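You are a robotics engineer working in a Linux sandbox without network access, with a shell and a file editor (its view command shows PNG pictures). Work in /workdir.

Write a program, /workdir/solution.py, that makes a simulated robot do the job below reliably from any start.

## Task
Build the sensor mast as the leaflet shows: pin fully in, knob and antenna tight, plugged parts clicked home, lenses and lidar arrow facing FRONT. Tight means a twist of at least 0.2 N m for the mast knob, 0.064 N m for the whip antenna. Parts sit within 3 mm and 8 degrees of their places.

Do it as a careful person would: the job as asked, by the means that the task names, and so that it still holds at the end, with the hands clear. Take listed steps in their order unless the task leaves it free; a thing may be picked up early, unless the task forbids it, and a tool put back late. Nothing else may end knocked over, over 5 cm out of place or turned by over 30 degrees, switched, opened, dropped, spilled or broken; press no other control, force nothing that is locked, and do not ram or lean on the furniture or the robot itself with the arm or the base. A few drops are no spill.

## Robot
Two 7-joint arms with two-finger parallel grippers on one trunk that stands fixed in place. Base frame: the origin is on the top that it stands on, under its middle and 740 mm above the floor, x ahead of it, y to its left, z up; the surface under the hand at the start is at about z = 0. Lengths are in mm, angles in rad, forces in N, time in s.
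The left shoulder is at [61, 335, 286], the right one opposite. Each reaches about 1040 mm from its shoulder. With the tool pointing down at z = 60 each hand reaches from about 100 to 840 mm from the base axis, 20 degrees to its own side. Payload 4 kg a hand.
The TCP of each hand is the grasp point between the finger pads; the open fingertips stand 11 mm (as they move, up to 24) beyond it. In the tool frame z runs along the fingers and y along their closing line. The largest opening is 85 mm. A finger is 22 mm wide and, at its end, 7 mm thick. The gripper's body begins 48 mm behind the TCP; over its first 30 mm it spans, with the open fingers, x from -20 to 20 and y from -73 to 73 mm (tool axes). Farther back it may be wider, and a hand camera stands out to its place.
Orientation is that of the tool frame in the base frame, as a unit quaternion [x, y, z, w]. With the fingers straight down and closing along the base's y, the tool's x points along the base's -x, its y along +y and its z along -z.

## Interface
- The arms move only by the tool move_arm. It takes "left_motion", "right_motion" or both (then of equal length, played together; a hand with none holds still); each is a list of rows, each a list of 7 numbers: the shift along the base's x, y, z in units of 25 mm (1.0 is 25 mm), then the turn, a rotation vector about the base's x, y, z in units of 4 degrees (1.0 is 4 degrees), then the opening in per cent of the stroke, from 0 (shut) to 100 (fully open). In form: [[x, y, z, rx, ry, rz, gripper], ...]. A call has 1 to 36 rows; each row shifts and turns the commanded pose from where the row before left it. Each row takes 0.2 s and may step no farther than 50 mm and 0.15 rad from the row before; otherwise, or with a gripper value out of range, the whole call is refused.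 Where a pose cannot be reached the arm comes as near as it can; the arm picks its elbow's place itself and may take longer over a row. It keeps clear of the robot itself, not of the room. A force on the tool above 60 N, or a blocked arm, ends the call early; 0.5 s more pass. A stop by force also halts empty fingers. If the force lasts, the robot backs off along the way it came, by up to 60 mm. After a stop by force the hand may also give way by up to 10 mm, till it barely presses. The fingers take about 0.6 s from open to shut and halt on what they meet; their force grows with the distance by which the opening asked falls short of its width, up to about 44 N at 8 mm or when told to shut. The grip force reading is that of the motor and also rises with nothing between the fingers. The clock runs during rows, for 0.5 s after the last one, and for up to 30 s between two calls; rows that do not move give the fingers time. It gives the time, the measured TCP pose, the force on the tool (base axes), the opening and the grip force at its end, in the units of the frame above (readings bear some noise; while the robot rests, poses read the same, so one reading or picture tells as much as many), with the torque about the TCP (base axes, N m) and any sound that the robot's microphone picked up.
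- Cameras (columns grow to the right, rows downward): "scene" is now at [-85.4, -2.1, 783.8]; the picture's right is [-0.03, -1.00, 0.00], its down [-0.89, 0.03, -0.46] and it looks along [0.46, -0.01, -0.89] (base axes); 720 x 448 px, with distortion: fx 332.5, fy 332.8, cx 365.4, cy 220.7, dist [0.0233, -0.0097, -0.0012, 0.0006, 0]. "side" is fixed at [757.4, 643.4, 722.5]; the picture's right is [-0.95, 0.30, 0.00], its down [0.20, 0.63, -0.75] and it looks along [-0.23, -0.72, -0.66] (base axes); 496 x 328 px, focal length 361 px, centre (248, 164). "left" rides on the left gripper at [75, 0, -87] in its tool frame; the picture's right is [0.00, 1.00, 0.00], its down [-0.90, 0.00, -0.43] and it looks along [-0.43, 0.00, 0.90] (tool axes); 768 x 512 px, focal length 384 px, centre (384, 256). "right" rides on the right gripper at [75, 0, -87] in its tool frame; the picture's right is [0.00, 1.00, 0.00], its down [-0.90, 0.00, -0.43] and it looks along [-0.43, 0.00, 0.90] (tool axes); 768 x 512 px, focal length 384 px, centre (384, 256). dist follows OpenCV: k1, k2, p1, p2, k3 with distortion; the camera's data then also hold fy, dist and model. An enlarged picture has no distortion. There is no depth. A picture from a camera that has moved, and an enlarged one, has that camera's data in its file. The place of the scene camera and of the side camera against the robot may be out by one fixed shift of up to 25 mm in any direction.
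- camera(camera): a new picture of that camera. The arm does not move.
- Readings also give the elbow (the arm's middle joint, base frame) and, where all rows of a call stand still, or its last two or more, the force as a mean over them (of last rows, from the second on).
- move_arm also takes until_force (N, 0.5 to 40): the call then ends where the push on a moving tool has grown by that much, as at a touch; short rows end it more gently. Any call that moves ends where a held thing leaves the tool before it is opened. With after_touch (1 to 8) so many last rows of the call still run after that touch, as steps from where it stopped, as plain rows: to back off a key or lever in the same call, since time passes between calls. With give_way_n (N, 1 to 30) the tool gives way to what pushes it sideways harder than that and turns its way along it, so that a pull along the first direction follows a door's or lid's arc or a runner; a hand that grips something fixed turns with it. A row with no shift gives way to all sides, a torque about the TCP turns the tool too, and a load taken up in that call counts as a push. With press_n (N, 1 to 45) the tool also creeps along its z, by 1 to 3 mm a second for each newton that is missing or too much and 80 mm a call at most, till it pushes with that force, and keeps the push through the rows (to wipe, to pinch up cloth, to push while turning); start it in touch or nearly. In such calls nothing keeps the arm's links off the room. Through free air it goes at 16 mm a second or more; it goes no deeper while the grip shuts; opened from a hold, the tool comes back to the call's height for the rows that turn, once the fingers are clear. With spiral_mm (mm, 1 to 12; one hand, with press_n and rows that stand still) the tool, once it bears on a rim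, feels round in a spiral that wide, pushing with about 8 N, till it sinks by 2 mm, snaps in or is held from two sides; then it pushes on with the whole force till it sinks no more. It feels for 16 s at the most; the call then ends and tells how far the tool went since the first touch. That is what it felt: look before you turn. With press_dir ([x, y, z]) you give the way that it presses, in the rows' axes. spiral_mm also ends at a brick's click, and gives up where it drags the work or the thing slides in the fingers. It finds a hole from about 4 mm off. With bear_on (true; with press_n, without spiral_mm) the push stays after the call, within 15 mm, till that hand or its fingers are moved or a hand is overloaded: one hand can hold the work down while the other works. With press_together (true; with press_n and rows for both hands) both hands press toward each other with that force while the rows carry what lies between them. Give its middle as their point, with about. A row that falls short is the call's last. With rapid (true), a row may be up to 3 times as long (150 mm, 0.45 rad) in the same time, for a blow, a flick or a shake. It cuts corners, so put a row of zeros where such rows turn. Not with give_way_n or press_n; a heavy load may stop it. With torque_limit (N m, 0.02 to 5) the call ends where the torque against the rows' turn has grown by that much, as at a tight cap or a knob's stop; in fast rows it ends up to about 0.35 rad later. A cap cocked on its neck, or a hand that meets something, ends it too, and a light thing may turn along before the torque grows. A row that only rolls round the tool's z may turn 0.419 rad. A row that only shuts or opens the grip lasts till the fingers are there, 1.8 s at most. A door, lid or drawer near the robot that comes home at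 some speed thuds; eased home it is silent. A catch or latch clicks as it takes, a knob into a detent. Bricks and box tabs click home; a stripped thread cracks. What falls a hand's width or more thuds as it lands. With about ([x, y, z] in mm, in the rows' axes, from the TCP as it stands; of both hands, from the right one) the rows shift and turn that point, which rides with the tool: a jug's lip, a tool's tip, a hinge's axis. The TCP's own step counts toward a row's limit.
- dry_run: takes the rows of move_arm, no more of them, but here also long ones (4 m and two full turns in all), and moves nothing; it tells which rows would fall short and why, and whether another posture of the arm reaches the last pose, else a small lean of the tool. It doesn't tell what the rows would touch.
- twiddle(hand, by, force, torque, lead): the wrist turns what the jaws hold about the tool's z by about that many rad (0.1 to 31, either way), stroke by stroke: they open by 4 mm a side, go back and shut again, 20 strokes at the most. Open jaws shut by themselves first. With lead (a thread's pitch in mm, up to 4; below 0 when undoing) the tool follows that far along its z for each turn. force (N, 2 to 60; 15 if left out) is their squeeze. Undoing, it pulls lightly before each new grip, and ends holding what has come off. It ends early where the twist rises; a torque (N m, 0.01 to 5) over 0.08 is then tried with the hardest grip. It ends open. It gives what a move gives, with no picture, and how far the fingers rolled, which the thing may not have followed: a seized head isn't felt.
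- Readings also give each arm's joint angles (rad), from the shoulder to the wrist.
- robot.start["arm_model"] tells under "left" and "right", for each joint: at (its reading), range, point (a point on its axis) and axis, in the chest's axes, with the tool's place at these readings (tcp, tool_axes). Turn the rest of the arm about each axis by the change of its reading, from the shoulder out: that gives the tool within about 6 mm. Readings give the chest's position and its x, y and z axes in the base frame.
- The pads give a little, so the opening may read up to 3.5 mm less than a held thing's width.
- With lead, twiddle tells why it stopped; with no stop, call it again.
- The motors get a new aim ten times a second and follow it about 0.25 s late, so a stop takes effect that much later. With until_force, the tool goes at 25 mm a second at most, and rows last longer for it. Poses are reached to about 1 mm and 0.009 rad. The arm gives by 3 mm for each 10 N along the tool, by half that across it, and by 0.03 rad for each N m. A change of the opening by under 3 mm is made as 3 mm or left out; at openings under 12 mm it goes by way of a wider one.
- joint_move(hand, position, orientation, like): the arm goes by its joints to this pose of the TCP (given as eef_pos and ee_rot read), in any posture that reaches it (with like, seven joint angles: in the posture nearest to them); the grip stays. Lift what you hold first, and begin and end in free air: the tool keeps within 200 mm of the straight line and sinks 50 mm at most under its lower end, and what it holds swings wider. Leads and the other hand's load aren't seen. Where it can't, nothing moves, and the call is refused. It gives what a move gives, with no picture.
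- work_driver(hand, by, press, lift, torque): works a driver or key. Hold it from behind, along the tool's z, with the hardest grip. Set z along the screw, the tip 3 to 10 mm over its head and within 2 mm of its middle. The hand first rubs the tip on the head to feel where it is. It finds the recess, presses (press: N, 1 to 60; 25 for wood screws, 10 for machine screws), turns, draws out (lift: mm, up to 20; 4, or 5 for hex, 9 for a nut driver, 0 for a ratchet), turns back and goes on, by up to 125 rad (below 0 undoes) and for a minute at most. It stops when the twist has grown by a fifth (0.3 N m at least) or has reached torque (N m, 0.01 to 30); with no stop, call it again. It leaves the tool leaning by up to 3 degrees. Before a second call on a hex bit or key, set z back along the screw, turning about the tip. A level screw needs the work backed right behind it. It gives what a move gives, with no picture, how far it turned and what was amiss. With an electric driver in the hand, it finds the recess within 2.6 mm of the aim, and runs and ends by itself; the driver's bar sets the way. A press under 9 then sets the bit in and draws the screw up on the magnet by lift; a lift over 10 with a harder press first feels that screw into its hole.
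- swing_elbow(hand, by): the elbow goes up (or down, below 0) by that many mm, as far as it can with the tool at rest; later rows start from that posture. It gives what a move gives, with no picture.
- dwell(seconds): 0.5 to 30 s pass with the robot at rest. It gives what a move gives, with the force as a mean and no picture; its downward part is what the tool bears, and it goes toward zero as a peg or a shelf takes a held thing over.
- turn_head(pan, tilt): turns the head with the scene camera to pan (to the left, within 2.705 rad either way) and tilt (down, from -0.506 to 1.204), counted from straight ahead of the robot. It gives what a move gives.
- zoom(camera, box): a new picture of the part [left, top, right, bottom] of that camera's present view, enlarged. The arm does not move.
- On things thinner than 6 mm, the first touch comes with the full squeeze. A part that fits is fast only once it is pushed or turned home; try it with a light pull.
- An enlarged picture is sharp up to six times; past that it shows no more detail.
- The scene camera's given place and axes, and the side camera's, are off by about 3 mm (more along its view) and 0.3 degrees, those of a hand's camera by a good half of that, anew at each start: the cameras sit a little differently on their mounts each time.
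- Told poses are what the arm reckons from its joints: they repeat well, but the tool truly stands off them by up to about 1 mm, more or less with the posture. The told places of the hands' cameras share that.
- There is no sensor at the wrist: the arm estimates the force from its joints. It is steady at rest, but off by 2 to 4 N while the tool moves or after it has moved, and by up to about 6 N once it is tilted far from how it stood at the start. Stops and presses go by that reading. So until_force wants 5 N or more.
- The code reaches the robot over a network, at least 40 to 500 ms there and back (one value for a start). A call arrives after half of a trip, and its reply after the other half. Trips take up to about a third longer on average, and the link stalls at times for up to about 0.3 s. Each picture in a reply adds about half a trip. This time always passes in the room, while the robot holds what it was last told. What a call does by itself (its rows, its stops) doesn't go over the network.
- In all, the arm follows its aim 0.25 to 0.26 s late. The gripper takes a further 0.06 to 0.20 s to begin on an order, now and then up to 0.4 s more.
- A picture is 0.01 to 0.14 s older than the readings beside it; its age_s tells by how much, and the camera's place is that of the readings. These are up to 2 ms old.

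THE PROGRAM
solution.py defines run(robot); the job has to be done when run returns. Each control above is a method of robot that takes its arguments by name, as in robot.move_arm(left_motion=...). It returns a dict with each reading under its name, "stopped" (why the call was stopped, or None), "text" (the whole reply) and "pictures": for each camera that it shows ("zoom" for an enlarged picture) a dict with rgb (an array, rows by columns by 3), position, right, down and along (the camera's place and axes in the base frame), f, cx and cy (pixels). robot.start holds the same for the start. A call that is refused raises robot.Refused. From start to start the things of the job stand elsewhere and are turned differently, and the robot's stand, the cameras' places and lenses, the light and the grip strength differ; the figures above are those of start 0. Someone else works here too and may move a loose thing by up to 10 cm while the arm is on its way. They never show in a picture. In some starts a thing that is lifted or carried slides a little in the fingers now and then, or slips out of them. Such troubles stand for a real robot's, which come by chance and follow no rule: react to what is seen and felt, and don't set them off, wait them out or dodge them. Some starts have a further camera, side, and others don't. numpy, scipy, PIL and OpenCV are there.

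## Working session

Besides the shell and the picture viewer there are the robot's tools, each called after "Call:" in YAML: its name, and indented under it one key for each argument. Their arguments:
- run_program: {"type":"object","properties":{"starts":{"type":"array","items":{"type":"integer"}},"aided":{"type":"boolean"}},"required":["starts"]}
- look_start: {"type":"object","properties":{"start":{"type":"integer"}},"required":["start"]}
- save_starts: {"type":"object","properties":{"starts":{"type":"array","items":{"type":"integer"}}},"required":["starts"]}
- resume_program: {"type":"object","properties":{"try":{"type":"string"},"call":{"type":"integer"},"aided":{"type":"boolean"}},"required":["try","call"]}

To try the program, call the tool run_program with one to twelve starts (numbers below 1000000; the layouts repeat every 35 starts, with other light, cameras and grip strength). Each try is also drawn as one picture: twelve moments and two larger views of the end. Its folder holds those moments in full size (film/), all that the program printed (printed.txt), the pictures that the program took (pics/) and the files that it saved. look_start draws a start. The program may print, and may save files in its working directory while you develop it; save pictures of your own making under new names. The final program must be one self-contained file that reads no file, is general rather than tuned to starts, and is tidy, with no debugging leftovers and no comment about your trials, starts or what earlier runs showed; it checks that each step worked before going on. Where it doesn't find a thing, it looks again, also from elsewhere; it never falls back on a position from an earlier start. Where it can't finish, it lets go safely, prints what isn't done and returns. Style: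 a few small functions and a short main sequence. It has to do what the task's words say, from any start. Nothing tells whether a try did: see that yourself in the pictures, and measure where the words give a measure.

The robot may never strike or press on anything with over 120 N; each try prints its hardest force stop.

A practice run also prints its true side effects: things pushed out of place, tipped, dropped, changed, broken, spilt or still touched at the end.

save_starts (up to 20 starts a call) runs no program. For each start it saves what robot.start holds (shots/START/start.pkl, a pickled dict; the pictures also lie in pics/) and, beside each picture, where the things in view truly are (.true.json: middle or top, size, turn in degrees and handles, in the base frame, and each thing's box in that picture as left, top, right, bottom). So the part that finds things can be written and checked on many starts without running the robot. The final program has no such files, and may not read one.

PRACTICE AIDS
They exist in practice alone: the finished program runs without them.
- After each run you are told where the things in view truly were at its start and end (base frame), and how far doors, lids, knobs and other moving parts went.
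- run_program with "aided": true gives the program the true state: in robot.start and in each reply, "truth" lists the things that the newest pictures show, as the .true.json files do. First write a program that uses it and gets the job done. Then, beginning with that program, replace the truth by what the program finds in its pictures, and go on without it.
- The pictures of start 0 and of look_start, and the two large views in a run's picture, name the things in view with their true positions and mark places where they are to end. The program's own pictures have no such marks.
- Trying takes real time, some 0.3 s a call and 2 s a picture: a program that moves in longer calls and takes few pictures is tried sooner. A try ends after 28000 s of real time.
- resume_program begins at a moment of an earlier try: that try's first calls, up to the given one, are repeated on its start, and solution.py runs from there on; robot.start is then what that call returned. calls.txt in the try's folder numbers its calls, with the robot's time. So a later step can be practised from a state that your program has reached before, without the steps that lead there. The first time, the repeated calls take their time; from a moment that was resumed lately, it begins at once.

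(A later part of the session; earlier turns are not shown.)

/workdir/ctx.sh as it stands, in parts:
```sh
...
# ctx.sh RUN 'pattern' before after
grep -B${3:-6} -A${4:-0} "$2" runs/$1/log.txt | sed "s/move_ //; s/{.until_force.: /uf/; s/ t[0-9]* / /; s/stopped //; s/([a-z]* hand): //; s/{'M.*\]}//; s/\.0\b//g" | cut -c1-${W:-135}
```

```bash
cd /workdir && sed -n '/PLAN deck/,/#20[0-2] /p' runs/035_start199/log.txt | grep -v "find_\|STOCK" | sed "s/move_ //; s/{.until_force.: /uf/; s/ t[0-9]* / /; s/stopped //; s/([a-z]* hand): //; s/{'M.*\]}//; s/\.0\b//g" | cut -c1-150 | awk '!/joint/ || !j++ || 1' | grep -v "F \[[-012 ]*\] w [0-9.]*  *$" | head -70
```

```text
PLAN deck cost 1.3 right  w 32 tilts 0 0 tip [0 0 1] cpu 2.1
   fit40 last_look deck m0.84 n368 d [0.5 -0.3 -0] [-0 -0 -0] mid [416.8 -237.9 29.1] tilt [0]
  #104 r [0 0 45] uf20} p [431.5 -238.2 102.2] F [1 -1 -3] w 31.6  
   fit41 sight_host foot m0.80 n514 d [0.3 -0.4 -1.6] [0.1 0 -0.2] mid [495 -0.3 35.5] tilt [0]
   fit42 sight_load deck m0.71 n253 d [-0 -0.2 0.1] [0.1 -0.2 -0.1] mid [481.3 -0.6 173.3] tilt [0]
   fit43 sight_load deck m0.72 n1 d [-0.1 0 -0.1] [-0.2 0 0.1] mid [481.3 -0.5 173.3] tilt [0]
  #113 r [-0.1 0.1 -46.5] uf9} p [495.1 0.4 144.8] F [-1 0 -1] w 31.6 in row 16 touch 
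   fit44 sight_host foot m0.83 n517 d [0.1 -0 0.2] [-0 -0 0.1] mid [495 -0.3 35.7] tilt [0]
   fit45 sight_load deck m0.26 n260 d [-1.5 1.8 -1.4] [-1.1 0.6 -0] mid [479.9 1.3 169.6] tilt [1]
   fit46 sight_load deck m0.74 n1 d [-0.1 0.2 7.3] [-0.3 -0.8 -0.1] mid [481.5 -0.6 163.5] tilt [1]
  #121 r [-0 0.1 -46.5] uf9} p [495.4 -0.1 159.9] F [-0 -0 0] w 0 in row 11 the held thing left the tool 
PRINT deck: it slipped out of the fingers
   fit53 settle deck m0.29 n911 d [0.2 -0.1 1] [0 -0 0] mid [475.9 2.3 92.3] tilt [20]
   fit55 inspect deck m0.29 n1 d [24.7 20 40.4] [-28.8 -3.4 -176.3] mid [475.9 2.3 92.3] tilt [20]
  #142 r joint   p [401.3 -233 405.1] F [-1 -4 2] w 8.2  
   fit69 settle deck m0.33 n631 d [-0 0 0] [-0 0 -0] mid [486.6 -3.9 67.1] tilt [149]
   fit71 inspect deck m0.33 n1 d [5.8 -27.4 25.8] [170.6 3.8 47.6] mid [486.6 -3.9 67.1] tilt [149]
   fit85 settle deck m0.65 n1016 d [-0.3 -0.2 0.5] [-0 -0 -0] mid [480.7 0.3 110.9] tilt [0]
   fit87 inspect deck m0.74 n1 d [3.3 1 -2.2] [0 0.1 0] mid [481 0.5 110.4] tilt [2]
PLAN deck cost 24.8 left ASIDE w 32 tilts 2 0 tip [0 0 1] cpu 30.5
   fit89 last_look deck m0.76 n342 d [0.3 0.3 -0.1] [0.1 -0.3 -0.1] mid [481.3 0.8 110.2] tilt [2]
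  #197 l joint   p [477.5 -2.9 166.5] F [1 -0 -0] w 31.6 the force on the tool passed its limit at 66 N (the readings are from after the stop) {'stops
PRINT deck: the force on the tool passed its limit at 66 N (the readings are from after the stop); the commanded pose is now the measured one
  #198 l [0 0 35] uf15} p [477.3 -2.1 200.8] F [2 1 -2] w 31.6  {'stops so far': '1, the hardest at 66 N'}
  #199 l joint   p [427.7 0.1 138.2] F [1 -0 0] w 0 the held thing left the tool {'stops so far': '1, the hardest at 66 N'}
    TRUTH sensor deck [447 31 62] -102 52
  #200 l joint   p [403.8 295.8 407.8] F [3 1 2] w 0  {'stops so far': '1, the hardest at 66 N'}
PLAN deck cost 5.6 left  w 32 tilts 56 50 tip [-0 -0 6] cpu 14
  #275 l [0 0 0]  p [538.6 62.5 252.9] F [0 1 1] w 40.2  {'M': [0.59, 0.93, 0.49], 'stops so far': '1, the hardest at 66 N'}
  #276 l joint   p [465.2 23.4 252.3] F [3 0 -0] w 40.2  {'stops so far': '1, the hardest at 66 N'}
  #277 l joint   p [392.4 -16 100.5] F [4 1 0] w 40.2  {'stops so far': '1, the hardest at 66 N'}
   fit134 last_look deck m0.65 n512 d [-1.3 -0 -0] [-0.1 -1.7 0.1] mid [446.6 31 61.6] tilt [52]
  #279 l [8.1 12.9 -12.2]  p [400.1 -3.4 88.4] F [3 -0 -0] w 40.2  {'stops so far': '1, the hardest at 66 N'}
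  #280 l [18.6 22.5 -19.3] uf14} p [417.5 17.7 70] F [-2 1 4] w 40.2  {'stops so far': '1, the hardest at 66 N'}
  #281 l [0 0 0]  p [417.1 18 70.5] F [-2 2 4] w 31.6  {'M': [-1.74, 1.37, 3.83], 'stops so far': '1, the hardest at 66 N'}
  #282 l [0 0 45] uf20} p [418.3 19.5 113.9] F [3 1 -4] w 31.6  {'stops so far': '1, the hardest at 66 N'}
  #283 l joint   p [459.1 391.5 166.5] F [2 -0 -2] w 31.6  {'stops so far': '1, the hardest at 66 N'}
  #284 l joint   p [398.5 497.3 185] F [2 1 2] w 0 the held thing left the tool {'stops so far': '1, the hardest at 66 N'}
    TRUTH sensor deck [402 561 15] -23 3
PRINT deck: it slipped out of the fingers
  #285 l joint   p [557.6 255.4 415.1] F [2 1 0] w 0  {'stops so far': '1, the hardest at 66 N'}
  #287 l joint   p [477.5 186.1 414.7] F [1 2 -0] w 0  {'stops so far': '1, the hardest at 66 N'}
  #289 l joint   p [379.9 570 429.4] F [1 1 1] w 0  {'stops so far': '1, the hardest at 66 N'}
  #290 r joint   p [401.1 -232.7 405.2] F [-1 -3 2] w 8.2  {'stops so far': '1, the hardest at 66 N'}
  #292 r joint   p [483.4 -347.8 423.1] F [-1 -1 3] w 8.2  {'stops so far': '1, the hardest at 66 N'}
  #294 r joint   p [379.7 -570.8 430] F [0 -0 0] w 8.2  {'stops so far': '1, the hardest at 66 N'}
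  #295 l joint   p [435.4 616.8 216.7] F [0 1 1] w 0  {'stops so far': '1, the hardest at 66 N'}
  #297 l joint   p [400.5 466.3 206] F [2 1 -1] w 0  {'stops so far': '1, the hardest at 66 N'}
   fit141 settle deck m0.77 n1037 d [-0 -0.1 0.1] [0 0 0] mid [400.8 560.2 14.7] tilt [0]
   fit143 inspect deck m0.77 n1 d [0.2 0.7 0] [-0.7 -0.1 -0] mid [400.8 560.2 14.7] tilt [0]
PLAN deck cost 4.2 left  w 32 tilts 40 40 tip [-0 0 6] cpu 0.9
  #299 l [0 0 0]  p [400.7 466.3 205.9] F [2 1 2] w 40.2  {'M': [1.61, 1.24, 0.68], 'stops so far': '1, the hardest at 66 N'}
  #300 l joint   p [407.3 497.2 121.1] F [2 1 2] w 40.2  {'stops so far': '1, the hardest at 66 N'}
  #301 l joint   p [441.8 528 83.7] F [2 2 2] w 40.2  {'stops so far': '1, the hardest at 66 N'}
   fit145 last_look deck m0.83 n363 d [0.7 0.3 -0.4] [-0.3 -0 0] mid [401.5 560.5 14.3] tilt [0]
  #303 l [-11.1 5.5 -15.6]  p [430.9 533.5 68.6] F [3 2 2] w 40.2  {'stops so far': '1, the hardest at 66 N'}
  #304 l [-20.8 8.5 -26.9] uf14} p [410.5 541.9 42.3] F [3 1 6] w 40.2  {'stops so far': '1, the hardest at 66 N'}
  #305 l [0 0 0]  p [409.9 542.3 43.1] F [3 1 8] w 31.6  {'M': [3.1, 1.24, 7.37], 'stops so far': '1, the hardest at 66 N'}
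  #306 l [0 0 45] uf20} p [410.1 542.1 85.9] F [3 2 -1] w 31.6  {'stops so far': '1, the hardest at 66 N'}
  #307 l joint   p [174.5 561.6 415.9] F [2 2 -2] w 31.6  {'stops so far': '1, the hardest at 66 N'}
  #308 l joint   p [-21.2 556.9 419.6] F [1 1 -2] w 31.6  {'stops so far': '1, the hardest at 66 N'}
  #309 l joint   p [-146 418.6 419.6] F [1 1 -2] w 31.6  {'stops so far': '1, the hardest at 66 N'}
#310 joint_move REFUSED it found no way there; nothing moved
  #311 l joint   p [-114.9 396.7 296.8] F [0 -1 -3] w 31.6  {'stops so far': '1, the hardest at 66 N'}
#312 joint_move REFUSED it found no way there; nothing moved
  #313 l [78.8 -52 -95]  p [-46.8 346.5 202.6] F [-21 5 -3] w 32  {'the left upper arm leant on something, up to 23 N': '', 'stops so far': '1, the ha
PRINT deck: the left arm falls short of its aim
  #314 l joint   p [-85.1 333.7 454.6] F [-0 0 -4] w 31.6  {'the left upper arm leant on something, up to 16 N': '', 'stops so far': '1, the hardest a
  #315 l joint   p [-13.1 359 468.4] F [-2 -1 -2] w 31.6  {'stops so far': '1, the hardest at 66 N'}
  #316 l joint   p [11.5 317.6 455.7] F [1 1 -0] w 31.6  {'stops so far': '1, the hardest at 66 N'}
```

```bash
cd /workdir && sed -n '/#36[5-9] /,/#388 /p' runs/035_start164/log.txt | sed "s/move_ //; s/{.until_force.: /uf/; s/ t[0-9]* / /; s/stopped //; s/([a-z]* hand): //; s/{'M.*\]}//; s/\.0\b//g" | cut -c1-150 | head -50; grep "PLAN camera" runs/035_start164/log.txt
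```

```text
  #365 l [1.6 2.2 -11.4]  p [628.9 246.3 92] F [1 0 0] w 44.3  
  #366 l [2.7 3.5 -34.7] uf14} p [631.6 249.5 56.4] F [1 -1 1] w 44.3  
  #367 l [0 0 0]  p [631.3 249.3 57] F [0 0 1] w 35.9  
  #368 l [0 0 45] uf20} p [631.5 248.9 101.7] F [2 -1 -0] w 35.9  
  #369 l joint   p [568 84.6 219.6] F [3 -1 -0] w 35.9  
  #370 l joint   p [503.2 -81.9 220.1] F [3 -3 0] w 35.9  
  #371 l joint   p [503.3 -81.2 180] F [3 -2 0] w 35.9  
   fit122 sight_host deck m0.76 n120 d [0.2 0.2 0.1] [0.1 0.2 0.8] mid [480 0.4 110.7] tilt [1]
   fit123 sight_load camera m0.72 n176 d [-0.1 0.4 -0.2] [0.4 0.5 -0.1] mid [525.5 -81.1 156.7] tilt [1]
   fit124 sight_load camera m0.71 n1 d [0.1 0.4 0.2] [-0.4 0.6 -0.1] mid [525.6 -81 156.7] tilt [1]
  #374 l [1.3 0.1 -16.7]  p [504.9 -80.9 162.9] F [2 -1 0] w 35.9  
  #375 l [0.3 -0 -14] uf9} p [505.8 -82.2 151.3] F [3 -3 2] w 35.9  
  #376 l [0 0 0] {'press_n': 12, 'press_dir': '[-0 0.1 -1]', 'give_way_n': 2} p [507.1 -84.4 148.4] F [2 -3 11] w 35.9  
  #377 l [0 0 0] {'press_n': 20, 'press_dir': '[-0 0.1 -1]', 'give_way_n': 2} p [507.7 -85.2 147.3] F [2 -5 19] w 35.9  {'M': [2.33, -4.57, 17.68], 'h
  #378 l [0 0 0]  p [507.5 -85.4 148.7] F [1 -4 1] w 43.7  
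  #379 l [0.1 -1.3 15.4]  p [506.8 -83.9 149.2] F [4 -7 1] w 43.3  
  #380 l [-36.9 -0.5 40.7]  p [469.2 -82.2 188.5] F [2 -2 1] w 43.7  
    TRUTH square mast [484 -6 81] 82 1
    TRUTH lock pin [494 -7 42] 82 91
    TRUTH sensor deck [470 -3 111] 82 1
    TRUTH mast lidar [437 1 130] 82 1
    TRUTH mast knob [483 -5 138] 88 1
    TRUTH mast camera [505 -91 128] 83 1
    TRUTH head lamp [520 30 125] 82 1
    TRUTH head lamp [509 -49 125] 81 1
    TRUTH position receiver [431 -72 118] -98 1
    TRUTH mast foot [485 -6 36] 82 0
   fit125 sight_host deck m0.18 n169 d [0.3 0 0.2] [-0 0 0.9] mid [480.3 0.2 110.9] tilt [1]
   fit126 check_seated camera m0.24 n1 d [0.1 -0.1 2.8] [0.3 -0.4 -0.7] mid [527.6 -81.5 130.7] tilt [1]
  #383 l joint   p [560.5 359.8 305.3] F [1 -1 0] w 43.7  
  #384 l joint   p [379.9 570.5 430.1] F [2 -0 1] w 43.7  
  #385 r joint   p [552.6 -163.9 247.1] F [2 -1 1] w 33.6  
  #387 r joint   p [501.2 -98 271.4] F [-1 -2 1] w 33.6  
   fit127 check_seated camera m0.13 n1 d [0.8 -0.3 8] [-0.1 0.1 7.4] mid [527.6 -79.7 135.9] tilt [1]
PRINT camera: it is not to be seen in its seat
  #389 r joint   p [435.7 -147.3 421.1] F [2 -1 -1] w 33.6  
  #391 r joint   p [501.7 -254.9 415.6] F [-0 0 -1] w 33.6  
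  #393 r joint   p [379.6 -570.1 430.4] F [1 -0 0] w 33.6  
  #394 l joint   p [558.7 400.4 409.9] F [2 -0 -1] w 43.7  
  #396 l joint   p [479.7 197.4 406.4] F [3 -2 1] w 43.7  
   fit129 find_leaflet leaflet m0.85 n1 d [1.4 -0.9 0.3] [-0 -0 -0.1] mid [184.7 24.7 132.3] tilt [0]
   fit131 find_again board m0.93 n1 d [1.6 0.2 0.4] [0 -0 -0.1] mid [501.3 -0.9 5.9] tilt [0]
   fit133 find_again deck m0.52 n1 d [-9.3 -6.4 -0] [0 -0 -8.7] mid [470.8 -3.9 110.6] tilt [1]
STOCK 4 camera[520 -392 29] camera NONE
  #398 l joint   p [583.3 396.3 417.1] F [3 -0 -0] w 43.7  
  #400 l joint   p [585.4 118.8 400.6] F [3 -1 0] w 43.7  
  #402 l joint   p [432.5 397.6 411.7] F [1 -0 -0] w 43.7  
  #404 l joint   p [325.3 119.1 400] F [4 -1 -0] w 43.7  
  #406 l joint   p [379.9 569.4 430.8] F [1 0 1] w 43.7  
  #407 r joint   p [579.7 -507 407.9] F [-1 -1 -0] w 33.6  
PLAN camera cost 2.8 left  w 36.0 tilts 8 41 tip [0 -0 19] cpu 1.2
PLAN camera cost 0.9 right  w 39.0 tilts 10 10 tip [2 -6 9] cpu 0.8
PLAN camera cost 0.2 right  w 39.0 tilts 0 1 tip [0 -6 8] cpu 0.9
PLAN camera cost 2.7 right  w 39.0 tilts 35 10 tip [1 -6 15] cpu 0.8
```

```bash
cd /workdir && ls && cat build.sh && wc -l src/*.py && cat src/j_job.py
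```

```text
ba.py
ba0.py
ba2.py
base.py
build.sh
chk.py
chk2.py
crop.py
ctx.sh
dev_basic.py
dev_collect.py
dev_drag.py
dev_wrap.py
dims.py
e1.py
e2.py
e3.py
e4.py
ed.py
exp_base.py
exp_deck.py
final_033.py
g1.out
g2.out
grab.py
grabl.py
grabr.py
im.py
jm.npy
lg.py
lib.py
mont.py
mz.py
o1.txt
o2.txt
pics
pin.py
pinv.py
rect.py
replay.py
runs
shots
solution.py
src
src_017
src_022
src_023
src_026
src_027
src_028
src_029
src_032
src_033
st.py
start0
summ.py
t.py
t1.py
t10.py
t11.py
t12.py
t13.py
t14.py
t15.py
t16.py
t17.py
t18.py
t19.py
t2.py
t20.py
t21.py
t22.py
t23.py
t24.py
t25.py
t26.py
t27.py
t28.py
t29.py
t3.py
t30.py
t31.py
t32.py
t33.py
t34.py
t35.py
t36.py
t37.py
t4.py
t40.py
t41.py
t42.py
t5.py
t6.py
t7.py
t8.py
t9.py
tr.py
v
views.py
#!/bin/sh
# build.sh [final]
cd /workdir; if [ "$1" = final ]; then cat src/*.py > solution.py; else cat src/*.py dev_wrap.py > solution.py; fi; python3 -c "compile(open('solution.py').read(),'s','exec')"; wc -l solution.py
   87 src/a_geom.py
  133 src/b_shape.py
  160 src/c_kit.py
   68 src/d_chain.py
  159 src/e_fit.py
  159 src/f_sight.py
  293 src/g_hand.py
  200 src/h_bench.py
  207 src/i_plan.py
  359 src/j_job.py
 1825 total
# ------------------------------------------------------------------ handling the parts

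def look_at(hand, shape, at, screens):
    return hand.look(screens, place(at @ shift(shape.middle)), 2 * shape.radius + 36)


def set_out(bench, hand, opening, goal):
    """Draws empty fingers back until they have room to take an opening, and goes to a posture with it."""
    sweep = np.vstack([gripper_points(round(width))[0] for width in np.linspace(hand.width, opening, 5)])
    backs = np.outer(np.arange(0, 61, 10), -hand.tool[:3, 2])
    back = backs[np.argmax(clearance(bench.obstacles(), carry(shift(backs) @ hand.tool, sweep), 8).min(1))]
    if back.any():
        hand.glide(back, 14)
    hand.grip(opening)
    bench.go(hand, goal)
    hand.clicked = False


def last_look(bench, hand, part):
    """The pose of a part as the hand that is about to take it sees it."""
    shape = part.kind.shape
    view = look_at(hand, shape, part.at, bench.things(part))
    if view.sees(carry(part.at, shape.rough.skin)).mean() < 0.5:
        return part.at
    at, matches = fit(shape, part.at, [view], 2, (1.5, 1.5, 0.1, 0.005, 0.005, 0.02))
    if matches.mean() < 0.75 * GOOD_MATCH:
        bench.doubted[part.kind.name].append(place(part.at))
        raise Trouble("it no longer lies where it was")
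    return at


def pick(bench, part, move):
    hand = move.hand
    set_out(bench, hand, move.width + PLAY, move.approach)
    part.at = last_look(bench, hand, part) @ move.twin
    hand.glide_to(part.at @ move.grip @ shift(-35 * Z))
    hand.glide_to(part.at @ move.grip, 5, until_force=14)
    if length(gap(hand.tool, part.at @ move.grip)[:3]) > 3:
        raise Trouble("the fingers met something on their way to it")
    hand.grip(0)
    missed = move.width - hand.width - 0.5  # more than nothing where a pad has passed by a peg or a lens
    if not -3 < missed < (14 if move.aside and part.kind.flat_sides else 3):
        raise Trouble("the fingers did not close on it as planned")
    off = place(inverse(hand.tool) @ part.at @ move.grip)
    off[1] = (missed > 3) * np.copysign(missed / 2, -place(inverse(move.grip) @ shift(part.kind.heart))[1])
    hand.load, hand.held = part, shift(off) @ inverse(move.grip)
    if hand.glide(LIFT * Z, 5, until_force=20)["stopped"]:
        let_go(hand)
        raise Trouble("it does not come free")


def sight_load(hand, screens):
    """Finds how the load sits between the pads. One picture tells little about its distance from the
    camera, so that is left as it was, unless the load has plainly sagged or swung."""
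    shape, tool = hand.load.kind.shape, hand.tool
    view = look_at(hand, shape, hand.load_at, screens)
    sight, fall = tool @ turn(Y, [-36, np.arctan2(-tool[2, 0], -tool[2, 2]) / DEG])
    at, matches = fit(shape, hand.load_at, [view], 1.5, (2, 0.5, 0.1, 0.005, 0.01, 0.02), sight[:3, :3])
    swings = tool @ shift(10 * Z) @ turn(Y, [0, -6, 6, -13, 13]) @ shift(-10 * Z) @ hand.held
    slid, match = best_fit(shape, product(shift(np.outer(np.arange(0, 25, 4), fall[:3, 2])), swings), [view],
                           reach=1.5, doubt=(0.1, 0.5, 2, 0.01, 0.06, 0.03), axes=fall[:3, :3])
    if max(match, matches.mean()) < GOOD_MATCH:
        raise Trouble("it does not sit in the fingers as it should")
    plainly = match > 1.15 * matches.mean() or length(gap(hand.load_at, at)[:3]) > 2 and match > matches.mean()
    hand.held = inverse(tool) @ (slid if plainly else at)


def let_go(hand):
    if hand.load:
        hand.load.at, hand.load = hand.load_at, None
    if not hand.opening:
        hand.grip(hand.width + PLAY)
    hand.withdraw(-BACK_OFF * hand.tool[:3, 2], 14)


def set_down(hand, target):
    """Lowers the load until it touches, however low it hangs, and lets go."""
    if not hand.glide_to(shift(12 * Z) @ target @ inverse(hand.held), 3, until_force=9)["stopped"]:
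        hand.glide(-20 * Z, 1.5, until_force=7)
    let_go(hand)


def bring(bench, part, move):
    """Takes a part to its target; at a rest it is set down."""
    bench.shunned += [part.at @ move.twin @ move.grip, move.target @ move.grip]
    pick(bench, part, move)
    bench.go(move.hand, move.arrival)
    if move.aside:
        sight_load(move.hand, bench.things())
        set_down(move.hand, move.target)


def put_back(bench, hand):
    """Sets a load that may have slid down on bare board, or else where it was taken."""
    part, held = hand.load, hand.held
    poses = np.vstack([part.at[None], free_rests(bench, part)])
    rests = Station(bench, part, poses, (inverse(held)[None], np.r_[hand.width], np.r_[0]), (LIFT + SAG) * Z)
    swing = length(gap(hand.load_at, poses)[:, 3:5])
    costs = rests.costs[hand][:, 0] + swing + 5 * (np.arange(len(poses)) == 0)
    if hand.room_after(bench.obstacles(), [SAG * Z]) > 5:
        hand.glide(SAG * Z, 5, until_force=15)
        hand.held = inverse(hand.tool) @ shift(-SAG * Z) @ hand.load_at
    for best in np.argsort(costs)[:min(6, np.isfinite(costs).sum())]:
        with contextlib.suppress(NoWay):
            bench.go(hand, rests.arrival(hand, best, 0))
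            hand.held = held
            return set_down(hand, poses[best])
    hand.glide(-hand.tool[2, 3] * Z, 3, until_force=7)
    let_go(hand)


def shove(bench, part):
    """Pushes a part that leaves no room for a grip into the open."""
    move, step = plan_shove(bench, part)
    hand = move.hand
    set_out(bench, hand, 0, move.approach)
    if not hand.glide_to(move.target @ move.grip, 5, until_force=9)["stopped"]:
        hand.glide(step, 3, until_force=9)
        part.at = shift(step - 7 * unit(step)) @ part.at
    hand.withdraw(-3 * unit(step) - BACK_OFF * hand.tool[:3, 2], 8)


def make_room(bench, part):
    """Sets aside a loose neighbour of a part that cannot be gripped; failing that, the part is pushed."""
    point = part.middle
    near = [other for other in bench.loose() if other.at is not None and 0 < length(other.middle - point) < NEAR]
    for other in sorted(near, key=lambda other: length(other.middle - point)):
        inspect(bench, other)
        move = plan_removal(bench, other, point)
        if move.hand:
            return bring(bench, other, move)
        inspect(bench, part)
    shove(bench, part)


def clear_hands(bench):
    """Sets down what a hand still holds, and draws it back into free air."""
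    for hand in bench.hands * 3:
        with contextlib.suppress(Trouble):
            if hand.load:
                put_back(bench, hand)
            elif not hand.opening and hand.width > 3 or hand.room(bench.obstacles(), hand.angles[None]) < 6:
                let_go(hand)


# ------------------------------------------------------------------ fitting the parts

def peek(bench, hand, host):
    """Shifts the hand aside until its camera sees the host past the load."""
    offsets = grid(*[np.arange(-160, 161, 40)] * 2).reshape(-1, 3)
    view, points = hand.look([(hand.load.kind.shape, hand.load_at)]), carry(host.at, host.kind.shape.rough.skin)
    seen = np.array([view.sees(points - offset).mean() for offset in offsets])
    free = hand.room_after(bench.obstacles(), offsets) > 10
    hand.glide(offsets[np.argmax(free * seen - length(offsets) / 400)], 15)


def sight_host(bench, hand, host):
    """Finds the foot or the deck anew; the hand moves for that where it would see it hidden or edge on."""
    start, rise = hand.aim, (110 + place(host.at - hand.tool @ hand.mount)) * Z
    if hand.load and hand.load.kind.shape is DECK:
        peek(bench, hand, host)
    elif rise[2] > 45 and hand.room_after(bench.obstacles(), np.outer([0.3, 0.6, 1], rise)).min() > 4:
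        hand.glide(rise, 15)
    view = hand.look(bench.things(host) + ([(hand.load.kind.shape, hand.load_at)] if hand.load else []))
    if hand.aim is not start:
        hand.glide_to(start, 15)
    at, matches = fit(host.kind.shape, host.at, [view], 2.5, (1.5, 1.5, 0.7, 0.003, 0.003, 0.02))
    if matches.mean() < GOOD_MATCH:
        raise Trouble(f"the {host.kind.name} is not where it was")
    bench.move(host, at)


def line_up(bench, hand, host, seat):
    """Brings the load to just outside its seat."""
    sight_host(bench, hand, host)
    sight_load(hand, bench.things())
    kind, tool = hand.load.kind, host.at @ seat @ inverse(hand.held)
    askew = kind.pitch and length(carry(hand.held, np.outer([0, 25], Z))[:, :2]).max() > 2
    if askew or clearance(bench.obstacles(), carry(tool, gripper_points(round(hand.width))[0])).min() < -1:
        raise Trouble("it has slid too far in the fingers")
    hand.glide_to(host.at @ seat @ shift((kind.depth + 5) * Z) @ inverse(hand.held), 6)


def press(hand, way, force, **options):
    return hand.glide(0 * Z, rest=9, press_n=force, press_dir=unit(way).tolist(), **options)


def enter(bench, hand, host, seat):
    """Feeds the load into its seat, and tells how far it still stands out. Where it is blocked at the
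    mouth, it draws back, looks again and feels round."""
    kind = hand.load.kind
    entered = 2.9 if kind.flat_sides else 5.3  # a load that stops within so many mm has passed the mouth
    for tries, lift in enumerate((0, 0, 1.5, -1.5) if kind.shape is PIN else (0, 0, 0)):
        line_up(bench, hand, host, shift(lift * Z) @ seat)
        home = host.at @ shift(lift * Z) @ seat
        hand.glide_to(home @ shift(-1.5 * Z) @ inverse(hand.held), 3, until_force=9)
        if tries and kind.shape is not PIN and place(inverse(home) @ hand.load_at)[2] > entered:
            press(hand, -Z, 10, spiral_mm=4)
        short = place(inverse(home) @ hand.load_at)[2]
        if kind.shape is PIN and 3.5 < short < 32:
            return short
        if hand.clicked or abs(short) < entered:
            return 0
        hand.withdraw((kind.depth + HOVER - short) * home[:3, 2], 8)
    raise Trouble("it does not enter its seat")


def click_home(bench, hand, part, forces):
    """Presses harder and harder until the plug clicks, leaning a little inward so that the foot stays down."""
    height, inward = hand.tool[2, 3], place(bench.foot.at) - 900 * Z - place(part.at)
    for force in forces:
        if hand.clicked or hand.tool[2, 3] < height - 10:
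            break
        press(hand, inward, force, give_way_n=2)


def screw_on(hand, home):
    """Sets the load on its stud and turns it tight; if it binds too soon, it is undone again."""
    part, kind, rolled, stop = hand.load, hand.load.kind, 0, None
    hand.glide(-home[:3, 2] * 12, 2, until_force=7)
    hand.load, part.at = None, home
    while not stop and rolled < 2 * kind.run_down + 10:
        reply = hand.twiddle(30, torque=kind.torque, lead=kind.pitch)
        rolled, stop = rolled + reply["fingers rolled"], reply["stopped"]
    if "twist" not in (stop or ""):
        raise Trouble("it does not come tight")
    if rolled < kind.run_down / 2:
        hand.twiddle(-rolled - 4, lead=-kind.pitch)
        raise Trouble("it binds before it is down")


def seat_load(bench, hand, host, seat):
    """Screws or plugs the load in, as far as the grip allows, and tells how far it then stands out."""
    part = hand.load
    if part.kind.pitch:
        line_up(bench, hand, host, seat)
        screw_on(hand, host.at @ seat)
    short = enter(bench, hand, host, seat) if hand.load else 0
    part.at = host.at @ seat
    if part.kind.clicks:
        click_home(bench, hand, part, (12, 20))
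    elif hand.load and part.kind.shape is not PIN:
        press(hand, -Z, 12)
    return short


def check_seated(bench, hand, part, host, seat):
    """Looks whether the part sits in its seat, in doubt also from other sides."""
    if part.kind.shape is not DECK:
        with contextlib.suppress(Trouble):
            sight_host(bench, hand, host)
    shape, part.at = part.kind.shape, host.at @ seat
    for again in (False, True):
        views = close_views(bench, part) if again else [look_at(hand, shape, part.at, bench.things(part))]
        at, match = best_fit(shape, part.at @ shift(np.outer([0, 3, 6], Z)), views, reach=1 + again,
                             axes=part.at[:3, :3], doubt=(0.2 + again, 0.2 + again, 3, 0.01, 0.01, 0.03))
        if match > 0.75 * GOOD_MATCH and place(inverse(part.at) @ at)[2] < 4:
            return
    raise Trouble("it is not to be seen in its seat")


def fingertip_push(bench, part):
    """Pushes a fitted part fully home with the shut fingertips; to a level one they swing in from the wrist."""
    swing = np.cross(part.at[:3, 2], Z)
    way_out = np.r_[part.at[:3, 2] * (HOVER + 40 * length(swing)), 0.22 * swing]
    holds = touches(part.kind.shape.corners[:, 2].max(), 10 if part.kind.clicks else 90)
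    station = Station(bench, part, part.at[None] @ shift(3 * length(swing) * Z), holds, way_out, back_off=0)
    move = best_move(part, station, station)
    if move.hand is None:
        raise Trouble("no hand can reach its top")
    hand = move.hand
    bench.shunned.append(part.at @ move.grip)
    set_out(bench, hand, 0, move.arrival)
    if part.kind.clicks:
        sight_host(bench, hand, part.host)
    hand.glide_to(part.at @ shift(9 * Z) @ move.grip, 5, until_force=9)
    hand.glide_to(part.at @ shift(-4 * Z) @ move.grip, 1, until_force=8)
    short = place(inverse(part.at) @ hand.tool @ inverse(move.grip))[2]
    if part.kind.clicks:
        click_home(bench, hand, part, (20, 27, 33, 39, 45, 45))
    hand.withdraw(way_out, 8)
    part.home = hand.clicked if part.kind.clicks else short < 4
    if not part.home:
        raise Trouble("it does not go fully home")


def advance(bench, part, host, seats):
    """Moves a part into one of the seats, or to where it can be gripped better."""
    inspect(bench, part)
    move = plan(bench, part, host.at @ seats)
    if move.hand is None:
        return make_room(bench, part)
    hand, seat = move.hand, inverse(host.at) @ move.target
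    bring(bench, part, move)
    if not move.aside:
        short = seat_load(bench, hand, host, seat)
        let_go(hand)
        check_seated(bench, hand, part, host, seat @ shift(short * Z))
        part.host, part.at = host, host.at @ seat
        part.home = hand.clicked if part.kind.clicks else not short


# ------------------------------------------------------------------ the job

def install(bench, name):
    """Fits a loose part of the kind into one of its free seats."""
    part = bench.loose(name)[0]
    bench.parts.append(bench.parts.pop(bench.parts.index(part)))  # after a failure its twin goes first
    host = bench.part(next(host for kind, host, _ in STEPS if kind == name))
    taken = [place(inverse(host.at) @ other.at) for other in bench.parts if other.host is host]
    seats = [seat for kind, _, seat in STEPS if kind == name and all(length(place(seat) - at) > 5 for at in taken)]
    for _ in range(8):
        advance(bench, part, host, np.array(seats))
        if part.host:
            return part
    raise Trouble("no grip leads to its seat")


def persist(bench, what, step, subject, tries):
    """Tries a step several times; after each trouble the hands are cleared and the table is looked over."""
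    bench.shunned.clear()
    for again in range(tries):
        try:
            if again:
                survey(bench)
            return step(bench, subject)
        except Trouble as trouble:
            print(f"{what}: {trouble}")
            clear_hands(bench)
    raise Trouble(f"gave up on the {what}")


def look_round(bench):
    for hand in bench.hands:
        hand.glide((400 - hand.tool[2, 3]) * Z, 40)
        hand.calibrate()
    aim_cameras(bench, find_kit(bench) + survey(bench) + close_views(bench, bench.foot))


def run(robot):
    bench = Bench(robot)
    try:
        look_round(bench)
        for name, _, _ in STEPS:
            part = persist(bench, name, install, name, 10)
            if not part.home:
                persist(bench, f"push on the {name}", fingertip_push, part, 3)
            if name in ("knob", "antenna", "receiver"):  # the pin creeps out as the mast is rocked
                with contextlib.suppress(Trouble):
                    persist(bench, "push on the pin", fingertip_push, bench.part("pin"), 1)
        persist(bench, "last push on the pin", fingertip_push, bench.part("pin"), 3)
        print("The sensor mast is built.")
    except Trouble as trouble:
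        print(f"Not finished: {trouble}. Still loose: {[part.kind.name for part in bench.loose()]}")
    for hand in bench.hands:
        with contextlib.suppress(Trouble):
            travel(hand, hand.rest, bench.obstacles() + bench.other(hand).body())
```

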